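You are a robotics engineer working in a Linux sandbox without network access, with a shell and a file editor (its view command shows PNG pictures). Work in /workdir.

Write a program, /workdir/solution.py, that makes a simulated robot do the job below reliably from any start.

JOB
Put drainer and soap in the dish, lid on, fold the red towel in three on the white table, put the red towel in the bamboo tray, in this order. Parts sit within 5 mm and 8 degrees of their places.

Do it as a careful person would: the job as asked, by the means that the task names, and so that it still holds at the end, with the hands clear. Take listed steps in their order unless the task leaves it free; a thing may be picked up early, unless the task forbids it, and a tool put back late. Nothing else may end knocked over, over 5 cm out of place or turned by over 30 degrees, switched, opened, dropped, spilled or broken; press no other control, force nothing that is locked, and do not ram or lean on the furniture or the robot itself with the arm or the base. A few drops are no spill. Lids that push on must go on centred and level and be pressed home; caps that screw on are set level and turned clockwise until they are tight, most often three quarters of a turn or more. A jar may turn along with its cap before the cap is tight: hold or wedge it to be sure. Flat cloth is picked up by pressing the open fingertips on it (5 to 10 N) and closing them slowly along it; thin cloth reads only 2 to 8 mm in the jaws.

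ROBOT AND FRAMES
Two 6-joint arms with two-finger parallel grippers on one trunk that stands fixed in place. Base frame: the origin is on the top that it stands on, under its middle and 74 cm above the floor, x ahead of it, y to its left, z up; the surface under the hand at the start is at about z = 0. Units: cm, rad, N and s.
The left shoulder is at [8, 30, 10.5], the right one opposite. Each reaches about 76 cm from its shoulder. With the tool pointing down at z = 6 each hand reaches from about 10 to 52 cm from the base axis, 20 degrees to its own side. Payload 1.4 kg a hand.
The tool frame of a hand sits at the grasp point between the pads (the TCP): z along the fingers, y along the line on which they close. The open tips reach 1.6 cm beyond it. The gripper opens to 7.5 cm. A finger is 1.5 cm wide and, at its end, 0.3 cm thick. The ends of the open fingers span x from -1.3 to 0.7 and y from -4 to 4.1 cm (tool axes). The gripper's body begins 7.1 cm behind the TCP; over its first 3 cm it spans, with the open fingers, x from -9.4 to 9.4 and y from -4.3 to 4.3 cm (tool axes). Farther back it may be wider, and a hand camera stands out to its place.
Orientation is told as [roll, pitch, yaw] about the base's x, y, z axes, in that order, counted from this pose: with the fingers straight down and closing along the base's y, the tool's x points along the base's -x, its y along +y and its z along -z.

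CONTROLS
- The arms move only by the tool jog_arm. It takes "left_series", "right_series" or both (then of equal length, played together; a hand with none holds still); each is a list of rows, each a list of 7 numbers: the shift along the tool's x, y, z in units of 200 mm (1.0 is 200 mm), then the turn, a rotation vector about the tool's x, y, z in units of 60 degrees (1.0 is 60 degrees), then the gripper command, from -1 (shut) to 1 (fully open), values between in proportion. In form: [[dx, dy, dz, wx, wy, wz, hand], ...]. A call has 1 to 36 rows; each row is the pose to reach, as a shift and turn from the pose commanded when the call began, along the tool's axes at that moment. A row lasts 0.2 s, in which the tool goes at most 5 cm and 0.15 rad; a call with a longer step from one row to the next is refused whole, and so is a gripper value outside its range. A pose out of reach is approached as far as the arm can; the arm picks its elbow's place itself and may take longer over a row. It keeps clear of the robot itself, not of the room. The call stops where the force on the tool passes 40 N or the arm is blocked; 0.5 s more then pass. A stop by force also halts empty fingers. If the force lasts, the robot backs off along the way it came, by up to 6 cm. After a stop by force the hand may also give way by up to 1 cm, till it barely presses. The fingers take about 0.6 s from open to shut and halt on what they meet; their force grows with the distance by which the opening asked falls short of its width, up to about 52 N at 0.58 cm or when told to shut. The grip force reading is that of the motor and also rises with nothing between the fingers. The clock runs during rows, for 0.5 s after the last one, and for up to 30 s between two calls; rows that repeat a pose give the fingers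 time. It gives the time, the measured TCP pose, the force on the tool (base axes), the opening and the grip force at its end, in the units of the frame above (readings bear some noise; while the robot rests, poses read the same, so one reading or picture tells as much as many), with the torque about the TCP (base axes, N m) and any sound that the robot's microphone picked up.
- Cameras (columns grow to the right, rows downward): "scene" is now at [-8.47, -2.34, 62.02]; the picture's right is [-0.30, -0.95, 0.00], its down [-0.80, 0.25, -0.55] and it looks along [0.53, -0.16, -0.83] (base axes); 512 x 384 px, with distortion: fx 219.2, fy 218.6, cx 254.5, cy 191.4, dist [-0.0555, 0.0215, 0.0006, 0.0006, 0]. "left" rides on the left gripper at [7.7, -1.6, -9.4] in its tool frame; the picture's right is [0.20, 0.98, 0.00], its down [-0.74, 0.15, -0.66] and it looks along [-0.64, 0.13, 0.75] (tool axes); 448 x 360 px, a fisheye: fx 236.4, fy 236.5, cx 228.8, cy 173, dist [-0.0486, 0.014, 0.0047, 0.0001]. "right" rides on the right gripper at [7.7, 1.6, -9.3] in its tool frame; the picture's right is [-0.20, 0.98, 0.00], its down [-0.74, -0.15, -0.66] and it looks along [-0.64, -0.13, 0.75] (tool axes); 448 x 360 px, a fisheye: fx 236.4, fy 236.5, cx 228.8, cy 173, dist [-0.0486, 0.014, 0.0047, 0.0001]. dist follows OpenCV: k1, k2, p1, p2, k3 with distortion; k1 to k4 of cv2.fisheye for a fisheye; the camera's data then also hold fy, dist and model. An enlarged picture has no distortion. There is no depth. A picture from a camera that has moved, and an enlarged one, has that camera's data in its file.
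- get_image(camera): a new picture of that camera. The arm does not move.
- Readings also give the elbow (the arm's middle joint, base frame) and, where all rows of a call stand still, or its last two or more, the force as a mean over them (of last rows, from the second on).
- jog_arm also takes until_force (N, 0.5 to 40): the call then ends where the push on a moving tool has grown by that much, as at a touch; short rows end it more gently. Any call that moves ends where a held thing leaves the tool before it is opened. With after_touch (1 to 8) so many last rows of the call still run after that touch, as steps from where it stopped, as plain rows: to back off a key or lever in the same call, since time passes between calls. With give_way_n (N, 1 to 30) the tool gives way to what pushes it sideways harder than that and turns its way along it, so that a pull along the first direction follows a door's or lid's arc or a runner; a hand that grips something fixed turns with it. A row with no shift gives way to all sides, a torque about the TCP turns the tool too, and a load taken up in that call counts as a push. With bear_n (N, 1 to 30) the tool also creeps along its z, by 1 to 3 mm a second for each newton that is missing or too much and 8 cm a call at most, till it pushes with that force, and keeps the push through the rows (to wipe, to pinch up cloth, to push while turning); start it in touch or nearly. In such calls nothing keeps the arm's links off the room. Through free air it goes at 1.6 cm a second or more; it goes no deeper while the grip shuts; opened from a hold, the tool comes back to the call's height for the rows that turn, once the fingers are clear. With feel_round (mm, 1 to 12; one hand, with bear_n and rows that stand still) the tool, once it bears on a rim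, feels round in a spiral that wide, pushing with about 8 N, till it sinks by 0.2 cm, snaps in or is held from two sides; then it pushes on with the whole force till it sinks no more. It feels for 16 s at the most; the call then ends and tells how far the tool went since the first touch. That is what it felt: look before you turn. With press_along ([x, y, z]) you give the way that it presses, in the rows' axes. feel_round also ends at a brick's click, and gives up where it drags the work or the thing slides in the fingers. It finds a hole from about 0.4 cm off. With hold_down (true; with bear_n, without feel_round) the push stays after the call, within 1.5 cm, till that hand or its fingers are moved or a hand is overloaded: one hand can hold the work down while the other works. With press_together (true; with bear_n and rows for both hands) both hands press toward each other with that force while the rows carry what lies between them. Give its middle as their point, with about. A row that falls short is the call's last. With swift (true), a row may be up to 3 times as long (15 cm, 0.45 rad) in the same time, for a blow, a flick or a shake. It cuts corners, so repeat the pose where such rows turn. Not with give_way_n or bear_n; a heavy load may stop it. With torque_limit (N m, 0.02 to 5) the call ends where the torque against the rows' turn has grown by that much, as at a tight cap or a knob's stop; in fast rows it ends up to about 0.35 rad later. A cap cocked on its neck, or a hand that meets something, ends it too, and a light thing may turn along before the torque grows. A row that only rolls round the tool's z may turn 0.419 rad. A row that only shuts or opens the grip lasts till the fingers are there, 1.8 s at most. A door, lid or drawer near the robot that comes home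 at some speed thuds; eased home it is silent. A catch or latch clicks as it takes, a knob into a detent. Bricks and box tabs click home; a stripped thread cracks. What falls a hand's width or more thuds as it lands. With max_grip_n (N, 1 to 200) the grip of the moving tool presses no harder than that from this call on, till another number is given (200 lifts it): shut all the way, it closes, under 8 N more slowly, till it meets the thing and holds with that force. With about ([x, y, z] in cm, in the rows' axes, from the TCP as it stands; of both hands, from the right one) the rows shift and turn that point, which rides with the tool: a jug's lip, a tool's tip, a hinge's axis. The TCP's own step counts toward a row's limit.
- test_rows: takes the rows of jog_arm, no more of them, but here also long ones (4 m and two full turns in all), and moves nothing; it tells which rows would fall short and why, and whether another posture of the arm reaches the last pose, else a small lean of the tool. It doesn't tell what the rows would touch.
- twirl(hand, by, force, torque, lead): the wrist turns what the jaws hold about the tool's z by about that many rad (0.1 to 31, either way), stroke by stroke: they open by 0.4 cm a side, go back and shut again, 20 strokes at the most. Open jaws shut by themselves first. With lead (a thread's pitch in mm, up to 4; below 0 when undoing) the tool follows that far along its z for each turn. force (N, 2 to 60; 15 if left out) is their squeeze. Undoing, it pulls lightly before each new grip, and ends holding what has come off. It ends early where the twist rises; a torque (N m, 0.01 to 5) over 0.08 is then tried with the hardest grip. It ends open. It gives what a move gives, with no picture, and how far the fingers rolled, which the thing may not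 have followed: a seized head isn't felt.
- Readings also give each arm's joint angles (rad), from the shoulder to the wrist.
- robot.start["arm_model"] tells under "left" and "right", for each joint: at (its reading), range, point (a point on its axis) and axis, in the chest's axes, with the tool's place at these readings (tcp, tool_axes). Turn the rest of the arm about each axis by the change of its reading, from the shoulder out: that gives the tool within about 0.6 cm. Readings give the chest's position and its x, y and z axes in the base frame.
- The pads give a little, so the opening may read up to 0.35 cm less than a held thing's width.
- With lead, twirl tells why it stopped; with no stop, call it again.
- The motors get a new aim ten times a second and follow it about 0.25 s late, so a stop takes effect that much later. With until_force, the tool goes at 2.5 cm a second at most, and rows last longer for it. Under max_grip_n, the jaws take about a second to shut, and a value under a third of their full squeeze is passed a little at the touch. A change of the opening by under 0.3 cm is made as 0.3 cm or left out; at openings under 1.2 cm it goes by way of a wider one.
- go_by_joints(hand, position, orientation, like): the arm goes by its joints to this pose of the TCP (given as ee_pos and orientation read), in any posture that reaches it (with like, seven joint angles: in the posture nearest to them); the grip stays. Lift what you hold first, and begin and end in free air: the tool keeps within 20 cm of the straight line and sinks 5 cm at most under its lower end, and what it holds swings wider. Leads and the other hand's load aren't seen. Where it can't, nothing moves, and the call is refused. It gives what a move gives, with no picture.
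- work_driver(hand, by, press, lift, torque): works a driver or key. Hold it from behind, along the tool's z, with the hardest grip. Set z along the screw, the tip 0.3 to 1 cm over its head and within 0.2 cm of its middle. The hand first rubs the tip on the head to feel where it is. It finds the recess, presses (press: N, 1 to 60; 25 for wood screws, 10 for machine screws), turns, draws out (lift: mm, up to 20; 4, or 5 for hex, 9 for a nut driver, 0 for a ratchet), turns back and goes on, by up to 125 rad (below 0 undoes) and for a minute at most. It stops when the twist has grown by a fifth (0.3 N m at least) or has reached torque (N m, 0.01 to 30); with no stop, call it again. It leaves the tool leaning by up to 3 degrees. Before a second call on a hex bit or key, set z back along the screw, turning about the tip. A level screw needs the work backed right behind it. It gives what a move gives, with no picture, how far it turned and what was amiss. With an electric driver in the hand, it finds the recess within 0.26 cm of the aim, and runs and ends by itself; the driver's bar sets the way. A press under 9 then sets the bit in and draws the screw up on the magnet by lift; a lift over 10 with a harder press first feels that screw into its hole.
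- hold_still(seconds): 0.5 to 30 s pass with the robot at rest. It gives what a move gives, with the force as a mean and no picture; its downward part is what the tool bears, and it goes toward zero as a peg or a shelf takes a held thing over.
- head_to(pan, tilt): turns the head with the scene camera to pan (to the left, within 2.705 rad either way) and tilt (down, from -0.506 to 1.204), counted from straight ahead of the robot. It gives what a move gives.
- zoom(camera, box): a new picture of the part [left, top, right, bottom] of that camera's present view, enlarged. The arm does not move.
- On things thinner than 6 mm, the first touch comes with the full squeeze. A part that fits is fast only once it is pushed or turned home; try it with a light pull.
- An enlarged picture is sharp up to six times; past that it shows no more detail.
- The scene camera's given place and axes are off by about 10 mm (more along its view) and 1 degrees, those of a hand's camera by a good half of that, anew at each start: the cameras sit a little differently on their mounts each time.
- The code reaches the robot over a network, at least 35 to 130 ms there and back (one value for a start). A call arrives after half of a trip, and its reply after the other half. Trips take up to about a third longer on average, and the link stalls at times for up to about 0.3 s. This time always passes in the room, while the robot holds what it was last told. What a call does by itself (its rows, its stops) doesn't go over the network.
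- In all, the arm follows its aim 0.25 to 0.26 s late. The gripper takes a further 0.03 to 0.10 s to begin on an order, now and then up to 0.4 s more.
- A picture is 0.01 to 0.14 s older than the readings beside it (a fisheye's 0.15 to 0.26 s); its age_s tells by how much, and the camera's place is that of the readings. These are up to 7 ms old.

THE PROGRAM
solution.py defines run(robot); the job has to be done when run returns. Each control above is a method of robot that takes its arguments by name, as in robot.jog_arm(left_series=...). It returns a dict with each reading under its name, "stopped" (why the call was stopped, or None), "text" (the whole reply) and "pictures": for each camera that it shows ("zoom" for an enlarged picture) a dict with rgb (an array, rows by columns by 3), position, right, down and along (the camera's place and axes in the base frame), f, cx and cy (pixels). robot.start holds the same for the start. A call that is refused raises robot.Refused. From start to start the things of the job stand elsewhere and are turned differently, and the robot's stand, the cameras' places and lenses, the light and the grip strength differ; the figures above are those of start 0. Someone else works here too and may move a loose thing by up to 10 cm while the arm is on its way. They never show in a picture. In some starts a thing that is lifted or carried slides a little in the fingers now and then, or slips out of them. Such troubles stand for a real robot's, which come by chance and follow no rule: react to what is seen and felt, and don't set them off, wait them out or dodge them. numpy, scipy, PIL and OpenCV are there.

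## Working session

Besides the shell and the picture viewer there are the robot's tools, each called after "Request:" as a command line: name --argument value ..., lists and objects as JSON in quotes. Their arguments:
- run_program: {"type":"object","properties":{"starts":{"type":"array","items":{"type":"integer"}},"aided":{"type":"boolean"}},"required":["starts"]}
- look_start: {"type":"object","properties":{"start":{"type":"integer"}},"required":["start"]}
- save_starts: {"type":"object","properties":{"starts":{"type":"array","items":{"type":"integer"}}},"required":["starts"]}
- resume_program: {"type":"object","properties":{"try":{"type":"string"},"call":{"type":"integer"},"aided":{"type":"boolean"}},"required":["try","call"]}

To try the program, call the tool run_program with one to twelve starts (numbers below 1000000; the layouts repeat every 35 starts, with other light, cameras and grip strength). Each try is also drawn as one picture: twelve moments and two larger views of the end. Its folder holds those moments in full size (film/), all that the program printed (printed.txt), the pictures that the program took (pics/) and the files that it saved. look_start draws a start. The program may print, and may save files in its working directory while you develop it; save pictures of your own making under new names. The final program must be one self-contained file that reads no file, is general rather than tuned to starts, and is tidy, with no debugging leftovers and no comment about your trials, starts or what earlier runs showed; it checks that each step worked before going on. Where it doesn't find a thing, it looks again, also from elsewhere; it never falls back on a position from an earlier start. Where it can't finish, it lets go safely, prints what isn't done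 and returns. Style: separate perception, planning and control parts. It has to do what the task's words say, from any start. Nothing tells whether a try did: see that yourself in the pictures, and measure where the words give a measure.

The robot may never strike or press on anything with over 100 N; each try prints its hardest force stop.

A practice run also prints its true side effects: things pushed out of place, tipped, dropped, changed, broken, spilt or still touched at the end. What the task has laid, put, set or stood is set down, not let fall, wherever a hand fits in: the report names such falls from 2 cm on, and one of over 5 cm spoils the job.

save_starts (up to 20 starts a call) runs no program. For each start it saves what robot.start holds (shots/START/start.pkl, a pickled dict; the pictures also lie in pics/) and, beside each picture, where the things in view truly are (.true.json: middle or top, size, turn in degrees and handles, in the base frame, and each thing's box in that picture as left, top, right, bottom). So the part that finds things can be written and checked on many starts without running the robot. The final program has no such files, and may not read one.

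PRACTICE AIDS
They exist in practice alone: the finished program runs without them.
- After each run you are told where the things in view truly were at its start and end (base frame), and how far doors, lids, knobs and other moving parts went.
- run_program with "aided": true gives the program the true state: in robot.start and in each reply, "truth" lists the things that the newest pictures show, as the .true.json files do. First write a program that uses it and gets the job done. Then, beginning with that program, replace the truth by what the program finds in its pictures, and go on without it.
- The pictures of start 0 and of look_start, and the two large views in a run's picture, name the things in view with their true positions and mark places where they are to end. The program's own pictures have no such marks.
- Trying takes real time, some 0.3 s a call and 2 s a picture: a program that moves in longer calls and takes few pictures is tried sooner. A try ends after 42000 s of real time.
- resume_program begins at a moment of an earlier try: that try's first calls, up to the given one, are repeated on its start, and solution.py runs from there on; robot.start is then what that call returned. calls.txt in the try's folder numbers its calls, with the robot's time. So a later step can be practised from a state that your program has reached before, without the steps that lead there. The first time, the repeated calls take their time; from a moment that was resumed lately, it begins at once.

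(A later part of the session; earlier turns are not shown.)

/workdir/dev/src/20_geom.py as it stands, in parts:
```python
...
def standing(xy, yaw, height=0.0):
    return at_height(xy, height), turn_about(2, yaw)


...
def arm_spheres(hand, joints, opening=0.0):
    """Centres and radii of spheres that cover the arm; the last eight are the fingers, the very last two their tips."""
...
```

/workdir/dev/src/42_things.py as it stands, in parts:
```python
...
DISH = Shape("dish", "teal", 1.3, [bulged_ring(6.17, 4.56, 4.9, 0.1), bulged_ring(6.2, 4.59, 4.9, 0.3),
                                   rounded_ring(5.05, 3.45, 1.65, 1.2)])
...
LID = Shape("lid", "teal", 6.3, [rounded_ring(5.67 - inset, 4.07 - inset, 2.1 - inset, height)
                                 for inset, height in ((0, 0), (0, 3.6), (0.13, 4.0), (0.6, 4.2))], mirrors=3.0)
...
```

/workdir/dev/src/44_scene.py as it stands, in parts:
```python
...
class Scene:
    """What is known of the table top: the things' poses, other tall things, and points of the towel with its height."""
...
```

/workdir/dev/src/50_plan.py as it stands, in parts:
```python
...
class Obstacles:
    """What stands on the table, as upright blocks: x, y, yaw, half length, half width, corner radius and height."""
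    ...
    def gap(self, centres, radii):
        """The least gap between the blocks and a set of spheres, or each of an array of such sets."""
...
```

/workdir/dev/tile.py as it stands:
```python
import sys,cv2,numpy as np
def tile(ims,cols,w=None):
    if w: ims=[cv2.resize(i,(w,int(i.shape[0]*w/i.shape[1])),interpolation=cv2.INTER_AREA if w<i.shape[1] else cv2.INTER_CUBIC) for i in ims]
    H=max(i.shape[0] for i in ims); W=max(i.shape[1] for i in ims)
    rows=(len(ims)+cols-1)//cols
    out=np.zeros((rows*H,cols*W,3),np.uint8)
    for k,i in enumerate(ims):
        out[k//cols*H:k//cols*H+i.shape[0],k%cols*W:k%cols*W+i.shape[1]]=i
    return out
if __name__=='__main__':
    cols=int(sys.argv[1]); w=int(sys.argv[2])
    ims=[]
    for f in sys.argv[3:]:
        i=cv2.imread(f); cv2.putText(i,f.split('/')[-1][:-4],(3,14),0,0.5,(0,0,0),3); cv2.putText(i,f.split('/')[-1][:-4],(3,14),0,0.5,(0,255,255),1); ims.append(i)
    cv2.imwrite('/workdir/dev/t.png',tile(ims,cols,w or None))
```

View /workdir/dev/t.png

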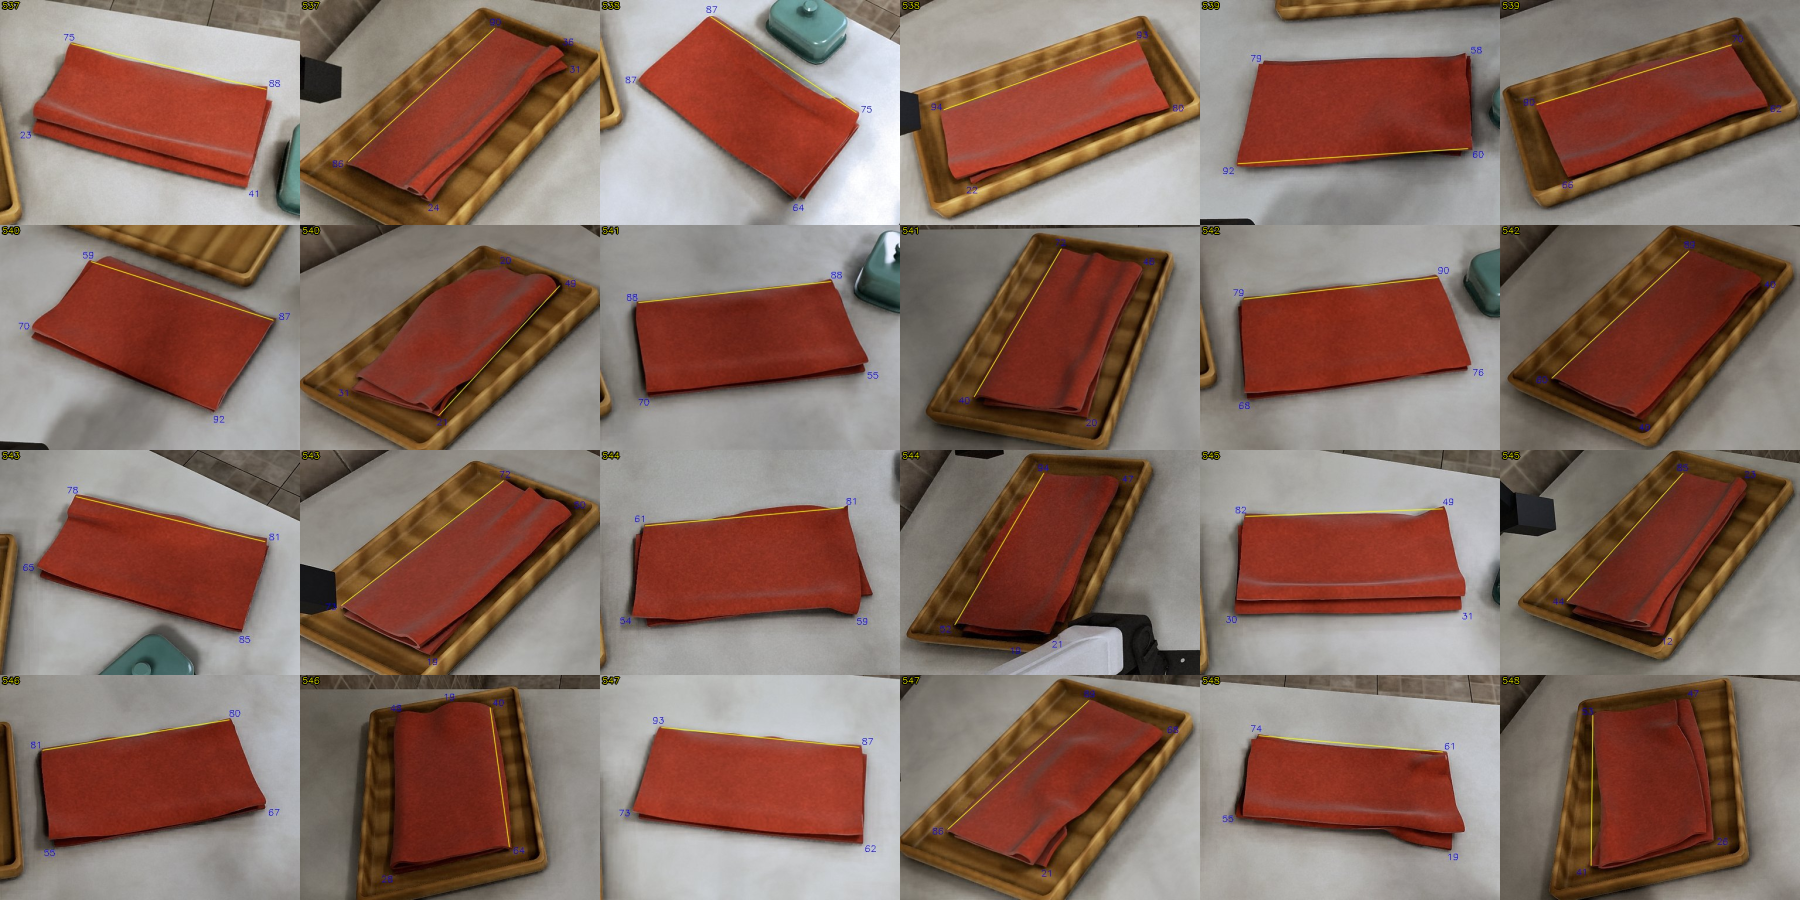

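View /workdir/runs/035_start540/film.png

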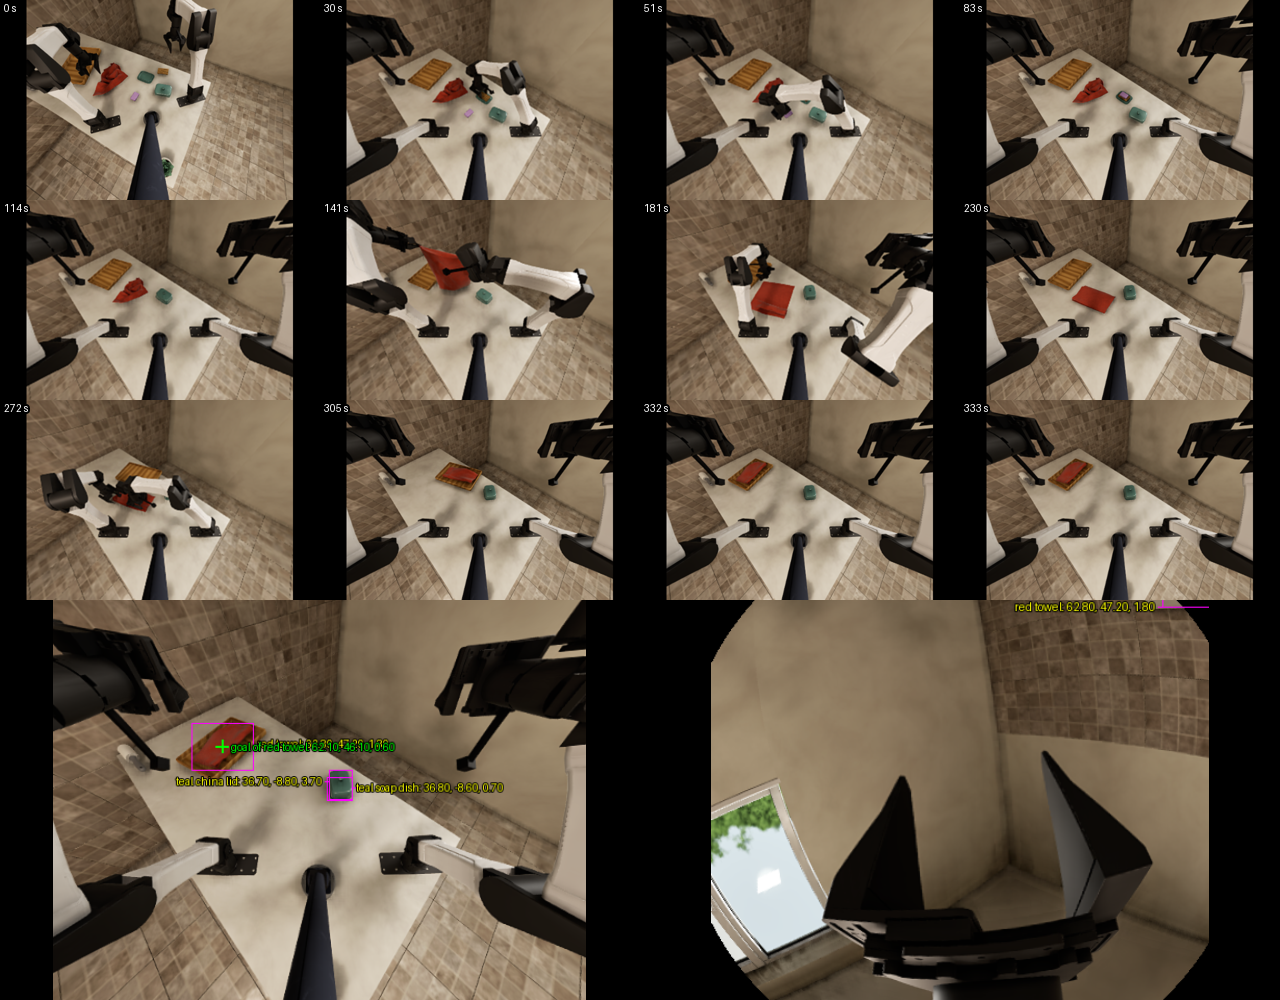

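```bash
cd /workdir/dev && sed -n '/^12[0-9] /,/^160 /p' ../runs/035_start540/out.txt | cut -c1-260 | head -60; cat t44.py t48.py; sed -n 125,152p ../runs/035_start540/calls.txt | cut -c1-200; ls ../runs/035_start540
```

```text
120 114s/287 found lid 1.00 [33.11,-3.93,0.5]
120 114s/287 seat error lid [0.04,0.1,-0.01] [0.05,-0.06,-0.02] None
120 114s/287 PARTS [None,None,None]
122 114s/288 found tray 1.00 [62.42,46.73,-0.0]
123 114s/289 found lid 1.00 [33.52,-3.94,0.0]
125 114s/291 towel [[39.62,25.51],2.16,30.39,20.76] 413.16 0 False
125 114s/292 spread site [44.0,16.0,-0.35] 1.29
125 114s/292 spread site [44.0,16.0,-0.35] 1.29
125 114s/295 pinch left [29.91,34.53] 0.09 0.05
126 123s/305 pinch right [38.19,11.83] 0.22 0.68
129 128s/314 flat left [-1.53,0.47]
129 128s/314 aimed left [-1.44,-0.73] 0.89
130 128s/315 flat right [0.97,0.97]
130 128s/315 aimed right [0.97,0.97] 0.92
131 131s/330 pressed {left:[[-0.48,-0.09,0.22],[0.20,0.20,12.60]],right:[[0.22,-0.05,1.07],[-5.30,-4.80,12.40]]}
133 134s/348 lifted {left:0.26,right:0.37}
138 160s/486 ! jog_arm  [right hand out of reach, approached as far as the arm can: row 10 (row 10: joint 6 at its end (1 is at the shoulder); short by 1.0 cm and 0.105 rad)]
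139 161s/489 ! jog_arm  [right hand out of reach, approached as far as the arm can: row 1 (row 1: joint 6 at its end (1 is at the shoulder); short by 2.5 cm and 0.14 rad)]
143 168s/502 found tray 1.00 [62.4,46.73,-0.0]
145 168s/504 found lid 1.00 [37.04,-8.87,0.0]
147 168s/505 towel [[33.57,21.67],1.33,31.02,30.59] 885.03 2 False
147 168s/506 spread site [44.0,14.0,-0.35] 0.66
147 168s/510 fold site [24.0,24.0,-0.35] 3.74
147 168s/513 pinch left [49.48,30.83] 0.09 0.00
148 181s/528 pinch right [43.51,5.66] 0.41 1.23
148 181s/528 LAG right [3.18,2.92,1.72]
151 186s/538 flat left [-0.9,0.9]
151 186s/538 aimed left [-0.9,0.9] 0.97
152 186s/539 flat right [1.6,2.8]
152 186s/539 aimed right [1.6,2.8] 0.91
153 190s/557 pressed {left:[[-0.53,-0.66,-0.02],[3.30,-0.60,11.10]],right:[[-0.68,0.97,1.59],[5.30,3.80,14.90]]}
155 194s/586 lifted {left:0.41,right:0.39}
159 207s/677 lower edge [24.0,24.0,-0.35] [24.9,24.6,-0.39] 29.80 0.94 0.95
162 211s/700 lower edge [24.9,24.6,-0.39] [25.05,24.4,-0.42] 29.72 0.94 0.96
169 230s/785 found tray 1.00 [62.4,46.72,-0.0]
170 230s/786 found lid 1.00 [37.04,-8.88,0.0]
172 230s/787 towel [[32.71,20.98],1.15,31.82,17.13] 513.28 2 True
172 230s/789 stow 6.89 [59.4,19.72,2.81] [0.20,0.44]
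172 230s/789 slide left [3.72,12.05,3.14] 0.20 [62.4,46.72,4.28] [59.4,19.72,2.81]
174 236s/796 rim at 0.10
177 240s/803 rim 0.78 [4.0,12.74,2.33]
181 249s/834 slid [-0.39,-0.01,-0.53] [0.01,0.02,-0.01] 0.78 [-2.70,0.50,-2.00]
188 258s/852 found tray 0.94 [57.93,18.78,-0.0]
189 258s/853 found lid 1.00 [37.04,-8.88,0.0]
191 258s/855 towel [[32.7,20.96],1.14,31.79,17.22] 514.53 1 True
191 258s/857 stow 2.15 [57.93,18.78,2.73] [0.20,0.28]
191 258s/857 pinch left [32.12,33.86] 0.20 0.10
192 263s/864 pinch right [22.61,12.92] 0.28 0.77
195 268s/874 aimed left [0.05,-0.02] 0.84
196 268s/875 aimed right [-2.69,1.22] 0.70
199 273s/904 pressed {left:[[-0.54,-0.52,0.45],[-4.40,2.30,11.10]],right:[[1.09,-0.13,2.77],[-0.70,-0.10,1.50]]}
201 277s/936 lifted {left:0.80,right:0.61}
203 278s/944 aimed right [-2.14,0.97] 0.71
206 283s/970 pressed {right:[[1.14,0.1,2.78],[0.50,1.20,2.10]]}
208 285s/987 lifted {right:0.70}
215 304s/1075 found tray 0.93 [57.88,18.81,-0.0]
216 304s/1076 found lid 1.00 [37.04,-8.88,0.0]
218 304s/1077 towel [[60.78,17.31],1.26,32.88,18.70] 494.88 0 False
220 304s/1079 found tray 0.93 [57.87,18.81,-0.0]
220 304s/1079 tray off [4.54,27.92] 88.81
exec(open('/workdir/dev/lib.py').read())
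st,log=runlog(sys.argv[1]); ims=[]
for n in sys.argv[3:]:
    for c,p in log[int(n)-1][-1]['pictures'].items(): ims.append(label(np.ascontiguousarray(p['rgb'][...,::-1]),n))
show(ims,int(sys.argv[2]),420)
exec(open('/workdir/dev/lib.py').read())
st,log=pickle.load(open('/workdir/runs/%s/log.pkl'%sys.argv[1],'rb'))
for n in map(int,sys.argv[3:]):
    _,name,kw,r=log[n-1]; h=sys.argv[2]
    print(n,name,[ (k,len(v)) for k,v in kw.items() if 'series' in k],np.array(r[h+'_ee_pos']),np.delete(r[h+'_joint angles'],2),r[h+'_wrist_force'],(r['stopped'] or '')[:400])
125 116.0 s zoom
126 122.8 s jog_arm
127 126.5 s jog_arm
128 127.6 s jog_arm
129 127.7 s get_image
130 127.9 s get_image
131 131.3 s jog_arm
132 132.7 s jog_arm
133 134.3 s jog_arm
134 140.7 s jog_arm
135 143.2 s jog_arm
136 151.0 s jog_arm
137 152.4 s jog_arm
138 159.9 s jog_arm
139 160.7 s jog_arm
140 165.6 s jog_arm
141 168.5 s jog_arm
142 168.7 s get_image
143 168.8 s zoom
144 169.0 s zoom
145 169.3 s zoom
146 169.5 s get_image
147 169.7 s zoom
148 181.0 s jog_arm
149 184.8 s jog_arm
150 186.2 s jog_arm
151 186.3 s get_image
152 186.5 s get_image
125_towel.jpg
147_towel.jpg
172_towel.jpg
191_towel.jpg
218_towel.jpg
241_towel.jpg
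calls.txt
film
film.png
log.pkl
out.txt
pics
printed.txt
solution.py
```

```bash
cd /workdir/dev && cat src/54_plan_towel.py
```

```text
# ======================================================================================================================
# Planning: handling the towel
# ======================================================================================================================
# The hands work abreast along the heading of a site. A stroke is a list of legs, each played without a stop, and a leg
# is a list of marks (ahead, height) for the fingertips.

@dataclass(frozen=True)
class Nip:
    """A way of pinching an edge of the cloth, `inset` from its corner, which may stand up by as much as `rise`.

    The outer finger leans down and lands `beyond` the edge; the hand moves inward by `slide`, presses and shuts. The
    jaws then read at least `thickness`.
    """
    opening: float = 4.8
    beyond: float = 1.0
    lean: float = 0.09
    inset: float = 0.0
    rise: float = 0.0
    slide: float = 0.0
    press: float = 10.0
    thickness: float = 0.15

    @property
    def depth(self):
        return self.opening / 2 - self.beyond

    @property
    def height(self):
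        return self.opening / 2 * np.sin(self.lean)


AT_CORNER = Nip(beyond=1.1, inset=2.0, rise=4.0)
AT_EDGE = Nip(inset=1.6)
AT_STACK = Nip(opening=7.0, beyond=1.0, lean=0.2, slide=1.8, press=5.0, thickness=0.7)
SPREAD_HALF, FOLD_HALF = WIDTH / 2 - AT_CORNER.inset + 1.1, WIDTH / 2 - AT_EDGE.inset - 0.2
CARRY_HALF = -11.5
LIFTED, CLOTH_HOVER = 4.0, 6.5

SPREAD = [[(-6, 38)], [(3, 47.5)], [(-2, 42.5), (-13, 36.5), (-26, 23), (-23, 5)]]
TOUCH_DOWN = [[(-2, 46.5)], [(1.5, 43), (9.5, 38.5), (15, 36)]]
FIRST_LAYER = [[(13.8, 30.9)]]
ZIGZAG = [[(9.8, 29.2), (-4.3, 15.2)], [(1.5, 14.3), (5.9, 12.4), (9.3, 9.1), (11.6, 3.1)]]
FOLD = TOUCH_DOWN + FIRST_LAYER + ZIGZAG
LAY_IN = [[(-7, 20)], [(-7, 13), (-2.5, 9), (2, 5.6), (3.5, 4)]]
TUG = [[(-8, 38)], [(4, 51)], [(-1, 45), (-26, 15), (-27, 5)]]
SPREAD_ENDS = [SPREAD[1][0], *SPREAD[2][-2:]]

FLIPS, TILTS = np.array([-np.pi / 2, np.pi / 2]), np.arange(-0.7, 0.71, 0.1)
SITES = every(range(10, 62, 2), range(-30, 42, 2), np.radians(range(-70, 71, 10)))
RANKS = [0, 3, 10, 30, 60]  # which of the sites, sorted by cost, are worked out in full
SWINGS = every(np.arange(-2.04, 2.1, 0.12), np.arange(-0.9, 0.91, 0.15), np.arange(-0.8, 0.81, 0.2))
SWUNG = turn_about(2, SWINGS[:, 2]) @ turn_about(0, SWINGS[:, 1]) @ turn_about(1, SWINGS[:, 0])
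FEW_SWINGS = np.all(np.abs(wrap(SWINGS, np.array([0.36, 0.3, 0.4]))) < 0.01, 1) & (np.abs(SWINGS[:, 1:]).max(1) < 0.7)
# The cost of swinging the tool about the held edge, about the line of travel and about the vertical.
LOOSE, HANGING = np.array([0.01, 0.1, 0.1]), np.array([0.01, 0.6, 0.3])
LANDING, REACHING = np.array([3.0, 5.0, 5.0]), np.array([0.6, 5.0, 5.0])


@dataclass
class Pinch:
    """Where a hand takes the cloth, and the tool's orientation: as it is there, and as it is to be in a site's axes."""
    corner: Corner
    spot: np.ndarray
    outward: float
    rot: np.ndarray
    grip: np.ndarray
    nip: Nip
    cost: float


@dataclass
class Hold:
    """Cloth in the hands: each tool's orientation in a site's axes, and how far to the site's left the left hand is."""
    grips: dict
    half: float
    hanging: np.ndarray
    landing: np.ndarray

    def turned_round(self):
        """The same hold, told for a site that heads the other way."""
        grips = {hand: turn_about(2, np.pi) @ grip for hand, grip in self.grips.items()}
        return replace(self, grips=grips, half=-self.half)


def rigid_things(scene, without=()):
    return Obstacles(replace(scene, cloth=np.zeros((0, 3))), without)


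def pinch_costs(hand, spots, outward, nip, obstacles):
    """For places and the headings of the outer finger: the tool's possible orientations, and how awkward each is."""
    flips, tilts = every(FLIPS, TILTS).T
    rots = (turn_about(2, outward) @ turn_about(1, nip.lean))[..., None, :, :] @ tool_axes(flips, tilts)
    tcps = tcp_for(at_height(spots, nip.height)[..., None, :], rots)
    gaps = obstacles.clearance(hand, (tcps, rots), nip.opening)
    allowed = gaps > 0.8
    for step in (2.5 * UP, at_height(-nip.slide * direction(outward), 0.0)[..., None, :]):
        allowed &= pose_room(hand, tcps + step, rots) > 0.03
    cost = 0.5 * np.abs(tilts) + 2 * tilts ** 2 + 0.5 * hinge(2.5 - gaps)
    cost += 3 * hinge(0.25 - pose_room(hand, tcps, rots))
    for farther in (1.0, 2.2):
        cost += 0.3 * falls_short(hand, (tcps, rots), farther, 2.0)
    return rots, np.where(allowed, cost, np.inf)


def strain(hand, sites, marks, half, grips, stiffness):
    """For each site, how far the tool has to swing from its grip to get to these marks."""
    rots = turn_about(2, sites[:, 2])[:, None] @ SWUNG[FEW_SWINGS] @ grips[..., None, :, :]
    total = 0.0
    for ahead, height in marks:
        tips = at_height(at_site(sites, ahead, SIDE[hand] * half), height)
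        room = pose_room(hand, tcp_for(tips[:, None], rots), rots)
        total += (SWINGS[FEW_SWINGS] ** 2 @ stiffness + 2 * hinge(0.25 - room) + 20 * (room < 0.08)).min(1)
        total += sum(0.15 * hinge(19 - distance(tips, arm_base(either))) for either in HANDS)
    return total


def steer(hand, start, tips, yaws, grip, stiffness, obstacles, others):
    """Poses along a path of the fingertips that keep the arm in reach and clear, and that turn smoothly; or None."""
    layers, last, total = [], inverse(hand, *start)[None], np.zeros(1)
    last_turn = Rotation.from_matrix(start[1]).as_quat()[None]
    for tip, yaw, weights, other in zip(tips, yaws, stiffness, others):
        options, cost = turn_about(2, yaw) @ SWUNG @ grip, SWINGS ** 2 @ weights
        joints = inverse(hand, tcp_for(tip, options), options)
        keep = np.flatnonzero(joint_room(joints) > 0.08)
        keep = keep[np.argsort(cost[keep])[:500]]
        centres, radii = spheres = arm_spheres(hand, joints[keep])
        gaps = [own_gap(spheres) - 1.5, sphere_gap(spheres, other) - 2.5, (centres[:, 9:-6, 2] - radii[9:-6]).min(-1),
                obstacles.gap(centres[:, 9:-6], radii[9:-6])]
        keep = keep[np.min(gaps, 0) > 1.0]
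        if not len(keep):
            return None
        turn = Rotation.from_matrix(options[keep]).as_quat()
        through = total + (2 * np.arccos(np.clip(np.abs(turn @ last_turn.T), 0, 1))) ** 2
        through[np.abs(joints[keep, None] - last).max(-1) > 1.3] = np.inf
        total, last, last_turn = through.min(1) + cost[keep], joints[keep], turn
        layers.append((options[keep], through.argmin(1)))
    pick, chosen = total.argmin(), []
    for options, came_from in reversed(layers):
        chosen.append(options[pick])
        pick = came_from[pick]
    return [(tcp_for(tip, rot), rot) for tip, rot in zip(tips, reversed(chosen))] if np.isfinite(total.min()) else None


def plan_stroke(hold, poses, yaw, site, stroke, obstacles):
    """For each leg of a stroke, the paths of the hands, which start at these poses and with this heading; or None."""
    tips = np.array([tip_of(poses[hand]) for hand in hold.grips])
    last = np.array([*tips.mean(0)[:2], yaw, np.sign(hold.half) * distance(tips[0], tips[-1]) / 2, tips[:, 2].max()])
    legs = []
    for marks in stroke:
        stations = [last] + [np.array([*at_site(site, ahead, 0), site[2], hold.half, z]) for ahead, z in marks]
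        change = stations[1] - last
        if change[4] > 12:
            stations.insert(1, last + change * [0.3, 0.3, 0.4, 0.4, max(0.42, 13 / change[4])])
        steps = np.linalg.norm(np.diff(stations, axis=0) * [1, 1, 14, 1, 1], axis=1)
        legs.append(resample(stations, (steps / 4).astype(int) + 1))
        last = stations[-1]
    stations, paths = np.concatenate(legs), {}
    stiffness = [hold.hanging] * (len(stations) - 1) + [hold.landing]
    for hand, grip in hold.grips.items():
        other = other_hand(hand)
        if other in paths:
            others = [arm_spheres(other, inverse(other, *pose)) for pose in paths[other]]
        else:
            joints = OUT_OF_THE_WAY if other in hold.grips else inverse(other, *poses[other])
            others = [arm_spheres(other, joints)] * len(stations)
        tips = at_height(at_site(stations, 0, SIDE[hand] * stations[:, 3]), stations[:, 4])
        paths[hand] = steer(hand, poses[hand], tips, stations[:, 2], grip, stiffness, obstacles, others)
        if paths[hand] is None:
            return None
    ends = np.cumsum([0] + [len(leg) for leg in legs])
    return [{hand: path[first:last] for hand, path in paths.items()} for first, last in zip(ends, ends[1:])]


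def floor_room(scene, sites, near, far, only=None):
    """For each site, the free table round a towel that lies from `near` to `far`; or only its gap to one thing."""
    ahead, across = every(np.linspace(near, far, 4), np.linspace(-WIDTH / 2, WIDTH / 2, 6)).T
    points = at_site(sites[:, None], ahead, across)
    obstacles = rigid_things(scene, [shape for shape in scene.poses if only and shape is not only])
    room = obstacles.gap(at_height(points, -20.0), np.zeros(len(ahead)))
    return room if only else np.minimum(room, np.minimum(body_gap(points), table_margin(scene.table, points)).min(-1))


def reach_guess(sites, marks):
    """A quick measure of how far sites are out of both arms' easy reach."""
    reaches = np.array([distance(at_site(sites, ahead, SIDE[hand] * FOLD_HALF), arm_base(hand))
                        for hand in HANDS for ahead in marks])
    return 0.1 * hinge(reaches - 48).max(0) + hinge(reaches - 60).max(0) + 0.3 * hinge(19 - reaches).max(0)


def spread_sites(scene):
    """Sites for spreading the towel with its far edge there, the best first."""
    cost = reach_guess(SITES, (0, -24)) + 0.3 * SITES[:, 2] ** 2 + (distance(SITES, (48, 0)) / 30) ** 2
    sites, cost = SITES[cost < 4], cost[cost < 4]
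    room = floor_room(scene, sites, -12, 3)
    cost += 0.2 * hinge(3 - room) + 0.6 * hinge(1 - room) + 0.1 * hinge(-floor_room(scene, sites, -30, -12))
    room = floor_room(scene, sites, -32, -12, DISH)
    cost += 0.3 * hinge(1.5 - room) + hinge(-1 - room) + 0.15 * hinge(1 - floor_room(scene, sites, 3, 8, DISH))
    sites, cost = sites[np.argsort(cost)[:250]], np.sort(cost)[:250]
    for hand in HANDS:
        for ahead in (-3, 0, 3):
            spots = at_site(sites, ahead - AT_EDGE.depth, SIDE[hand] * FOLD_HALF)
            cost += np.minimum(pinch_costs(hand, spots, sites[:, 2], AT_EDGE, rigid_things(scene))[1].min(-1), 5) / 3
        cost += strain(hand, sites, SPREAD_ENDS, SPREAD_HALF, tool_axes(0.0), LOOSE)
    note('spread site', sites[cost.argmin()], cost.min())
    return sites[np.argsort(cost)]


def fold_sites(scene, grips, near):
    """Sites for folding the towel with its lowest edge there, the best first."""
    cost = reach_guess(SITES, (13, -3)) + 0.3 * SITES[:, 2] ** 2 + (distance(SITES, near) / 30) ** 2
    cost += 5 * hinge(np.abs(wrap(SITES[:, 2] - heading(SITES[:, :2] + (8, 0)))) - 1.0)
    sites, cost = SITES[cost < 4], cost[cost < 4]
    room = floor_room(scene, sites, -2, 18)
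    cost += 0.25 * hinge(3 - room) + hinge(1 - room) + 0.2 * hinge(-floor_room(scene, sites, -6, -2))
    sites, cost = sites[np.argsort(cost)[:1800:3]], np.sort(cost)[:1800:3]
    stacks = np.column_stack([at_site(sites, STACK_HALF[0] - 0.5, 0), sites[:, 2] + np.pi])
    cost += np.minimum(stow_costs(scene, stacks, 1.5)[1].min(1), 12) / 2
    sites, cost = sites[np.argsort(cost)[:250]], np.sort(cost)[:250]
    for hand, grip in grips.items():
        cost += strain(hand, sites, [TOUCH_DOWN[0][0], (17, 35), (-5, 13)], FOLD_HALF, grip, HANGING)
        cost += strain(hand, sites, [(10, 2.6), (14, 2.6)], FOLD_HALF, grip, LANDING) / 2
    note('fold site', sites[cost.argmin()], cost.min())
    return sites[np.argsort(cost)]


def hover_pose(hand, pinch, height):
    joints = reaching(hand, (tcp_for(at_height(pinch.spot, height), pinch.rot), pinch.rot), 0.5)
    if joints is None:
        raise Failed(f"the {hand} hand cannot reach the towel")
    return forward(hand, joints)


def slid_under(hand, pinch, touching):
    """The pose in which the outer finger, which touches the table, has slid inward."""
    goal = hover_pose(hand, replace(pinch, spot=pinch.spot - pinch.nip.slide * direction(pinch.outward)), 0.0)
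    now, then = (fingertips(pose, pinch.nip.opening)[:, 2].min() for pose in (touching, goal))
    return raised(goal, now - then)


def withdrawal(pose, yaw, onward):
    """A hand's way out of the cloth: onward while the fingers open, the lower one keeping its height, then back."""
    position, rot = pose
    step = onward * rot[:, 1] * np.sign(rot[:2, 1] @ direction(yaw))
    step[2] = hinge(-step[2])
    return [(position + share * step + back * unit(0.3 * UP - rot[:, 2]), rot)
            for share, back in ((0.1, 0), (0.45, 0), (0.8, 0), (1, 0), (1, 0), (1, 0), (1, 2.4), (1, 4.8), (1, 7))]


def ranked_pinches(hand, corner, side, nip, obstacles, askew=np.zeros(1), later=lambda grips: 0.0):
    """Ways to take an edge at its left (side 1) or right (-1) end, seen from within, or between (0); the best first.

    The fingers may be turned toward the corner by the angles `askew`; `later` tells the cost of going on with a grip.
    """
    outward = corner.inward + np.pi - side * np.pi / 4
    spot = at_site(np.append(corner.tip, outward), -nip.depth, -side * nip.inset)
    rots, costs = pinch_costs(hand, spot, outward + side * askew, nip, obstacles)
    grips = turn_about(2, np.pi * (side == -SIDE[hand])) @ turn_about(1, -nip.lean) @ turn_about(2, -outward) @ rots
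    rots, grips, costs = rots.reshape(-1, 3, 3), grips.reshape(-1, 3, 3), (costs + 1.5 * askew[:, None] ** 2).ravel()
    costs += later(grips)
    return [Pinch(corner, spot, outward, rots[k], grips[k], nip, costs[k])
            for k in np.argsort(costs)[:70] if np.isfinite(costs[k])]


def best_pair(lefts, rights):
    """The best pinches of both hands with which the arms keep clear of each other, or None."""
    if not lefts or not rights:
        return None
    left, right = (arm_spheres(hand, [inverse(hand, *hover_pose(hand, pinch, 2.0)) for pinch in pinches], OPEN)
                   for hand, pinches in zip(HANDS, (lefts, rights)))
    gaps = sphere_gap((left[0][:, None], left[1]), right)
    costs = np.add.outer(*([pinch.cost for pinch in pinches] for pinches in (lefts, rights))) + 0.8 * hinge(4.5 - gaps)
    first, second = np.unravel_index(np.where(gaps > 2.5, costs, np.inf).argmin(), gaps.shape)
    return dict(left=lefts[first], right=rights[second]) if gaps.max() > 2.5 else None


@dataclass
class Move:
    """The hands, abreast of heading `yaw`, take the towel by these pinches and lay it down at a site by a stroke."""
    pinches: dict
    yaw: float
    hold: Hold
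    site: np.ndarray
    stroke: list


def first_workable(scene, pinches, yaw, hold, sites, stroke):
    """Yields the move to the first of these sites that the arms can get to, if there is one."""
    poses = {hand: hover_pose(hand, pinches[hand], LIFTED) if hand in pinches else forward(hand, PARKED)
             for hand in HANDS}
    for site in sites:
        if plan_stroke(hold, poses, yaw, site, stroke, rigid_things(scene)):
            yield Move(pinches, yaw, hold, site, stroke)
            return


def grips_of(pinches):
    return {hand: pinch.grip for hand, pinch in pinches.items()}


def corner_pinches(hand, corner, side, site, obstacles):
    """Ways to take a corner from which the hand can go on to spread the towel at this site."""
    def later(grips):
        return strain(hand, site[None], SPREAD_ENDS, SPREAD_HALF, grips, LOOSE)

    return ranked_pinches(hand, corner, side, AT_CORNER, obstacles, np.radians([-15, 0, 15, 30, 45]), later)


def abreast(pinches):
    return site_between(*(pinches[hand].spot for hand in HANDS))[2]


def plan_spreads(edges, scene):
    """Yields moves that lift the towel by both ends of one of these edges and lay it down with its other end flat."""
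    def awkwardness(pair):
        return sum(pinch.cost for pinch in pair.values()) + 2 * abs(abreast(pair) - sites[0, 2] - 0.2)

    sites, obstacles = spread_sites(scene)[RANKS], rigid_things(scene)
    for first, second in edges[:3]:
        pairs = [best_pair(*(corner_pinches(hand, *end, sites[0], obstacles) for hand, end in zip(HANDS, ends)))
                 for ends in itertools.permutations([(first, -1), (second, 1)])]
        for pinches in sorted(filter(None, pairs), key=awkwardness):
            hold = Hold(grips_of(pinches), SPREAD_HALF, LOOSE, LOOSE)
            yield from first_workable(scene, pinches, abreast(pinches), hold, sites, SPREAD)


def plan_tugs(corners, scene):
    """Yields moves that lift the towel by one of these corners and draw it out, so that it comes to lie anew."""
    sites, obstacles = spread_sites(scene)[RANKS[::2]], rigid_things(scene)
    options = [(hand, pinch) for corner in corners for hand in HANDS for side in (-1, 1)
               for pinch in corner_pinches(hand, corner, side, sites[0], obstacles)[:1]]
    for hand, pinch in sorted(options, key=lambda option: option[1].cost - 3 * option[1].corner.quality)[:4]:
        hold = Hold({hand: pinch.grip}, 0.0, LOOSE, LOOSE)
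        yield from first_workable(scene, {hand: pinch}, sites[0, 2], hold, sites, TUG)


def plan_folds(towel, scene):
    """Yields moves that lift the towel by a short edge that lies open and lay it down in three layers."""
    for right, left in towel.open_edges():
        edge = site_between(left.tip, right.tip)
        corners = replace(left, inward=edge[2] - 0.75 * np.pi), replace(right, inward=edge[2] + 0.75 * np.pi)
        options = [ranked_pinches(hand, corner, SIDE[hand], AT_EDGE, rigid_things(scene))
                   for hand, corner in zip(HANDS, corners)]
        pinches = abs(edge[2]) < 1.5 and best_pair(*options)
        if pinches:
            hold = Hold(grips_of(pinches), FOLD_HALF, HANGING, LANDING)
            sites = fold_sites(scene, hold.grips, at_site(edge, -22, 0))[RANKS]
            yield from first_workable(scene, pinches, edge[2], hold, sites, FOLD)
```

```bash
cd /workdir/dev && cat lib.py | head -60; ls ../runs/035_start540/film ../runs/035_start540/pics | head -30; python3 t48.py 035_start540 right 126 127 128 131 132 133 134 135 136 137 138 139 140 141; python3 t48.py 035_start540 left 133 134 135 136 137 138 139 140 141
```

```text
import glob,pickle,json,sys,os
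sys.path.insert(0,'/workdir/dev')
for _f in sorted(glob.glob('/workdir/dev/'+os.environ.get('SRC','src')+'/*.py')): exec(compile(open(_f).read(),_f,'exec'))
from tile import tile
np.set_printoptions(precision=2,suppress=True,linewidth=170)
def note(*a): pass
def shot(n):
    s=pickle.load(open(f'/workdir/shots/{n}/start.pkl','rb')); s['truth']=json.load(open(f'/workdir/shots/{n}/pics/000_scene.true.json'))['things']; return s
def rpose(r,h): return np.array(r[h+'_ee_pos']),Rotation.from_euler('xyz',r[h+'_orientation']).as_matrix()@DOWN
def bgr(v): return np.ascontiguousarray(v.rgb[...,::-1])
def dots(im,P,c=(0,255,255),r=1):
    for p in np.reshape(P,(-1,2)):
        if np.all(np.abs(p)<5000): cv2.circle(im,tuple((p*16).astype(int).tolist()),int(r*16),c,-1,cv2.LINE_AA,4)
def poly(im,P,c=(0,255,255),closed=True): cv2.polylines(im,[(np.clip(P,-3000,3000)*16).astype(np.int32)],closed,c,1,cv2.LINE_AA,4)
def label(im,t): cv2.putText(im,str(t),(3,14),0,0.5,(0,0,0),3); cv2.putText(im,str(t),(3,14),0,0.5,(0,255,255),1); return im
def show(ims,cols,w=None): cv2.imwrite('/workdir/dev/t.png',tile(ims,cols,w))
def runlog(d):
    st,log=pickle.load(open(f'/workdir/runs/{d}/log.pkl','rb'))
    for e in log:
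        for p in e[-1].get('pictures',{}).values():
            if p['rgb'].ndim<3: p['rgb']=cv2.imdecode(p['rgb'],1)
    return st,log
def u8(v): return np.ascontiguousarray((np.clip(v.rgb,0,1)*255).astype(np.uint8)[...,::-1])
def find(T,key): return next((t for t in T if key in t['name'] and 'inside' not in t['name']),None)
def keep_fit(*a): pass
def truth_error(s): return None
../runs/035_start540/film:
00_0s.png
01_30s.png
02_51s.png
03_83s.png
04_114s.png
05_141s.png
06_181s.png
07_230s.png
08_272s.png
09_305s.png
10_332s.png
11_333s.png

../runs/035_start540/pics:
000_left.json
000_left.png
000_right.json
000_right.png
000_scene.json
000_scene.png
003_scene.json
003_scene.png
004_zoom.json
004_zoom.png
005_zoom.json
005_zoom.png
006_scene.json
006_scene.png
007_scene.json
126 jog_arm [('left_series', 13)] [ 28.01 -29.56  43.74] [ 0.03 -0.62  1.4   1.02  1.58 -0.01] [0.0, -0.4, 3.1] 
127 jog_arm [('right_series', 15)] [38.32 11.26  8.77] [0.77 0.89 0.74 1.35 1.41 1.8 ] [-0.5, -1.5, 0.4] 
128 jog_arm [('left_series', 2), ('right_series', 2)] [38.09 11.28  6.2 ] [0.78 0.9  0.82 1.29 1.41 1.81] [5.7, 4.1, 1.8] 
131 jog_arm [('left_series', 13), ('right_series', 13)] [39.46 12.31  2.61] [0.77 0.98 0.83 1.19 1.4  1.79] [-5.3, -4.8, 12.4] 
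132 jog_arm [('left_series', 1), ('right_series', 1)] [40.1  12.9   2.76] [0.77 0.98 0.83 1.15 1.4  1.8 ] [-1.1, 0.0, 10.9] 
133 jog_arm [('left_series', 5), ('right_series', 5)] [39.29 12.36  6.24] [0.77 0.98 0.68 1.32 1.39 1.8 ] [-9.6, -9.2, -2.4] 
134 jog_arm [('left_series', 19), ('right_series', 19)] [31.61  5.34 37.51] [ 1.26 -0.04  1.57  0.5   2.75  1.85] [1.4, -5.8, -5.1] 
135 jog_arm [('left_series', 9), ('right_series', 9)] [40.3   1.86 47.16] [0.98 0.15 0.97 0.73 2.5  1.66] [-2.8, -5.2, -9.4] 
136 jog_arm [('left_series', 36), ('right_series', 36)] [18.02  9.62 10.46] [ 0.92  0.2   2.47 -0.62  0.31 -1.76] [-2.7, -1.2, 1.4] 
137 jog_arm [('left_series', 4), ('right_series', 4)] [18.65  9.38  5.46] [ 0.9   0.35  2.45 -0.56  0.3  -1.93] [0.4, 2.3, 4.1] 
138 jog_arm [('left_series', 11), ('right_series', 11)] [20.87  5.6   6.55] [ 0.75  0.38  2.55 -0.8   0.13 -1.94] [-4.5, 6.8, -3.3] 
139 jog_arm [('left_series', 1), ('right_series', 1)] [20.64  5.43  6.5 ] [ 0.75  0.36  2.56 -0.75  0.13 -1.94] [-2.9, 4.3, 0.2] 
140 jog_arm [('right_series', 21)] [ 25.37 -32.96  41.82] [-0.81 -0.81  1.66  0.88  0.76 -0.06] [-1.0, -1.4, -1.0] 
141 jog_arm [('left_series', 11)] [ 25.28 -32.91  41.87] [-0.81 -0.81  1.66  0.88  0.76 -0.06] [-0.7, -2.4, -2.1] 
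133 jog_arm [('left_series', 5), ('right_series', 5)] [27.79 33.44  4.89] [-0.36 -0.12  2.24  0.96  1.52  0.95] [0.2, 0.2, -3.5] 
134 jog_arm [('left_series', 19), ('right_series', 19)] [42.07 31.48 37.85] [-0.39  0.04  1.07  1.27  0.98  1.08] [-5.1, -4.1, -8.5] 
135 jog_arm [('left_series', 9), ('right_series', 9)] [50.28 28.19 46.44] [-0.25  0.18  0.88  0.87  0.98  1.39] [-5.3, -1.4, -7.2] 
136 jog_arm [('left_series', 36), ('right_series', 36)] [25.03 36.43 10.75] [-0.93 -0.51  2.44  0.89  0.9   0.35] [-0.5, 2.3, 3.5] 
137 jog_arm [('left_series', 4), ('right_series', 4)] [25.56 35.87  5.98] [-0.89 -0.45  2.6   0.65  0.91  0.39] [-1.4, -0.1, 2.4] 
138 jog_arm [('left_series', 11), ('right_series', 11)] [22.67 37.21 10.04] [-1.05 -0.52  2.44  0.97  0.91  0.2 ] [2.3, -1.3, -3.2] 
139 jog_arm [('left_series', 1), ('right_series', 1)] [22.16 37.41 11.09] [-1.09 -0.52  2.4   1.04  0.9   0.16] [1.1, -2.8, -3.9] 
140 jog_arm [('right_series', 21)] [22.16 37.41 11.09] [-1.09 -0.52  2.4   1.04  0.9   0.16] [1.1, -2.0, -3.0] 
141 jog_arm [('left_series', 11)] [28.69 29.57 42.88] [ 0.   -0.61  1.43  1.01  1.55  0.01] [0.0, 3.4, 0.3] 
```

```bash
cd /workdir/dev && cat > t53.py <<'E'
exec(open('/workdir/dev/lib.py').read())
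st,log=pickle.load(open('/workdir/runs/035_start540/log.pkl','rb'))
sc=Scene(standing((36.2,25.1),np.radians(46))); sc.poses={DISH:standing((33.1,-3.9),np.radians(49)),LID:standing((33.1,-3.9),np.radians(49),0.5)}
ob=Obstacles(sc)
for n in (127,128,131,132,133,134,135,136,137,138,139,140):
    r=log[n-1][-1]; q=np.delete(r['right_joint angles'],2)
    c,rad=arm_spheres('right',q,r['right_width'])
    g=[ob.gap(c[k:k+1],rad[k:k+1]) for k in range(len(rad))]; k=int(np.argmin(g))
    print(n,'gap %.2f'%g[k],k,c[k],rad[k],r['right_ft_torque'],r['right_orientation'],r.get('sound'), [l for l in r['text'].split('\n') if 'sound' in l or 'heard' in l])
for n in (138,139): print(log[n-1][-1]['text'][:600])
E
python3 t53.py; python3 - <<'E'
import cv2,numpy as np
d='/workdir/runs/035_start540/film/'
ims=[cv2.imread(d+f) for f in ('04_114s.png','05_141s.png','06_181s.png')]
print(ims[0].shape)
cv2.imwrite('/workdir/dev/t.png',np.hstack([cv2.resize(i[40:260,120:380],None,fx=2.2,fy=2.2) for i in ims]))
E
```

```text
127 gap 6.15 28 [35.22  8.32  8.93] 1.0 [-0.08, 0.01, 0.08] [0.117, 0.19, -1.0] None []
128 gap 5.55 26 [36.32  7.85  8.6 ] 1.3 [-0.06, 0.06, 0.06] [0.086, 0.189, -1.014] None []
131 gap 3.24 18 [40.65  1.4   8.78] 2.0 [0.07, -0.2, -0.02] [0.106, 0.199, -1.0] None []
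132 gap 3.58 18 [41.06  1.84  8.71] 2.0 [-0.22, 0.17, 0.08] [0.145, 0.206, -1.0] None []
133 gap 6.29 18 [40.46  1.4  12.36] 2.0 [0.17, -0.06, 0.01] [0.112, 0.206, -1.004] None []
134 gap 24.49 2 [  6.57 -28.19   9.1 ] 5.9 [0.05, 0.14, 0.12] [1.401, -0.14, -1.494] None []
135 gap 24.35 2 [  7.06 -28.42   9.1 ] 5.9 [0.1, 0.03, -0.09] [1.401, -0.145, -1.517] None []
136 gap 3.15 23 [30.33  5.18  8.28] 2.2 [0.06, 0.14, -0.09] [-1.426, -0.265, -2.539] None []
137 gap 1.15 23 [31.01  4.96  3.52] 2.2 [-0.14, 0.36, -0.15] [-1.379, -0.285, -2.538] None []
138 gap -2.77 23 [33.21  1.51  4.13] 2.2 [-0.34, 0.47, 0.04] [-1.503, -0.187, -2.515] None []
139 gap -2.76 23 [32.92  1.23  3.84] 2.2 [-0.38, 0.58, -0.04] [-1.497, -0.22, -2.515] None []
140 gap 19.02 4 [ 12.45 -25.6    1.1 ] 4.7 [-0.16, -0.07, -0.01] [0.506, -1.438, -0.494] None []
time: 159.9
left_ee_pos: [22.67, 37.21, 10.04]
left_orientation: [-0.688, -0.11, 1.215]
left_wrist_force: [2.3, -1.3, -3.2]
left_ft_torque: [0.04, 0.07, 0.06]
left_width: 4.96
left_gripper_force: 0.0
left_joint angles: [-1.052, -0.517, 0.0, 2.445, 0.974, 0.911, 0.204]
left_elbow: [0.5, 20.4, 33.5]
right_ee_pos: [20.87, 5.6, 6.55]
right_orientation: [-1.503, -0.187, -2.515]
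right_wrist_force: [-4.5, 6.8, -3.3]
right_ft_torque: [-0.34, 0.47, 0.04]
right_width: 5.02
right_gripper_force: 0.0
right_joint angles: [0.749, 0.375, 0.0, 2.552, -0.801, 0.127, -1.936]
right_elbow: [14.6, -22.09, 35.09]
ri
time: 160.7
left_ee_pos: [22.16, 37.41, 11.09]
left_orientation: [-0.688, -0.115, 1.213]
left_wrist_force: [1.1, -2.8, -3.9]
left_ft_torque: [0.07, 0.04, 0.05]
left_width: 4.96
left_gripper_force: 0.0
left_joint angles: [-1.087, -0.52, 0.0, 2.402, 1.044, 0.902, 0.159]
left_elbow: [0.81, 20.21, 33.39]
right_ee_pos: [20.64, 5.43, 6.5]
right_orientation: [-1.497, -0.22, -2.515]
right_wrist_force: [-2.9, 4.3, 0.2]
right_ft_torque: [-0.38, 0.58, -0.04]
right_width: 5.02
right_gripper_force: 0.2
right_joint angles: [0.749, 0.356, 0.0, 2.555, -0.75, 0.127, -1.936]
right_elbow: [14.2, -22.38, 35.21]
r
(400, 640, 3)
```

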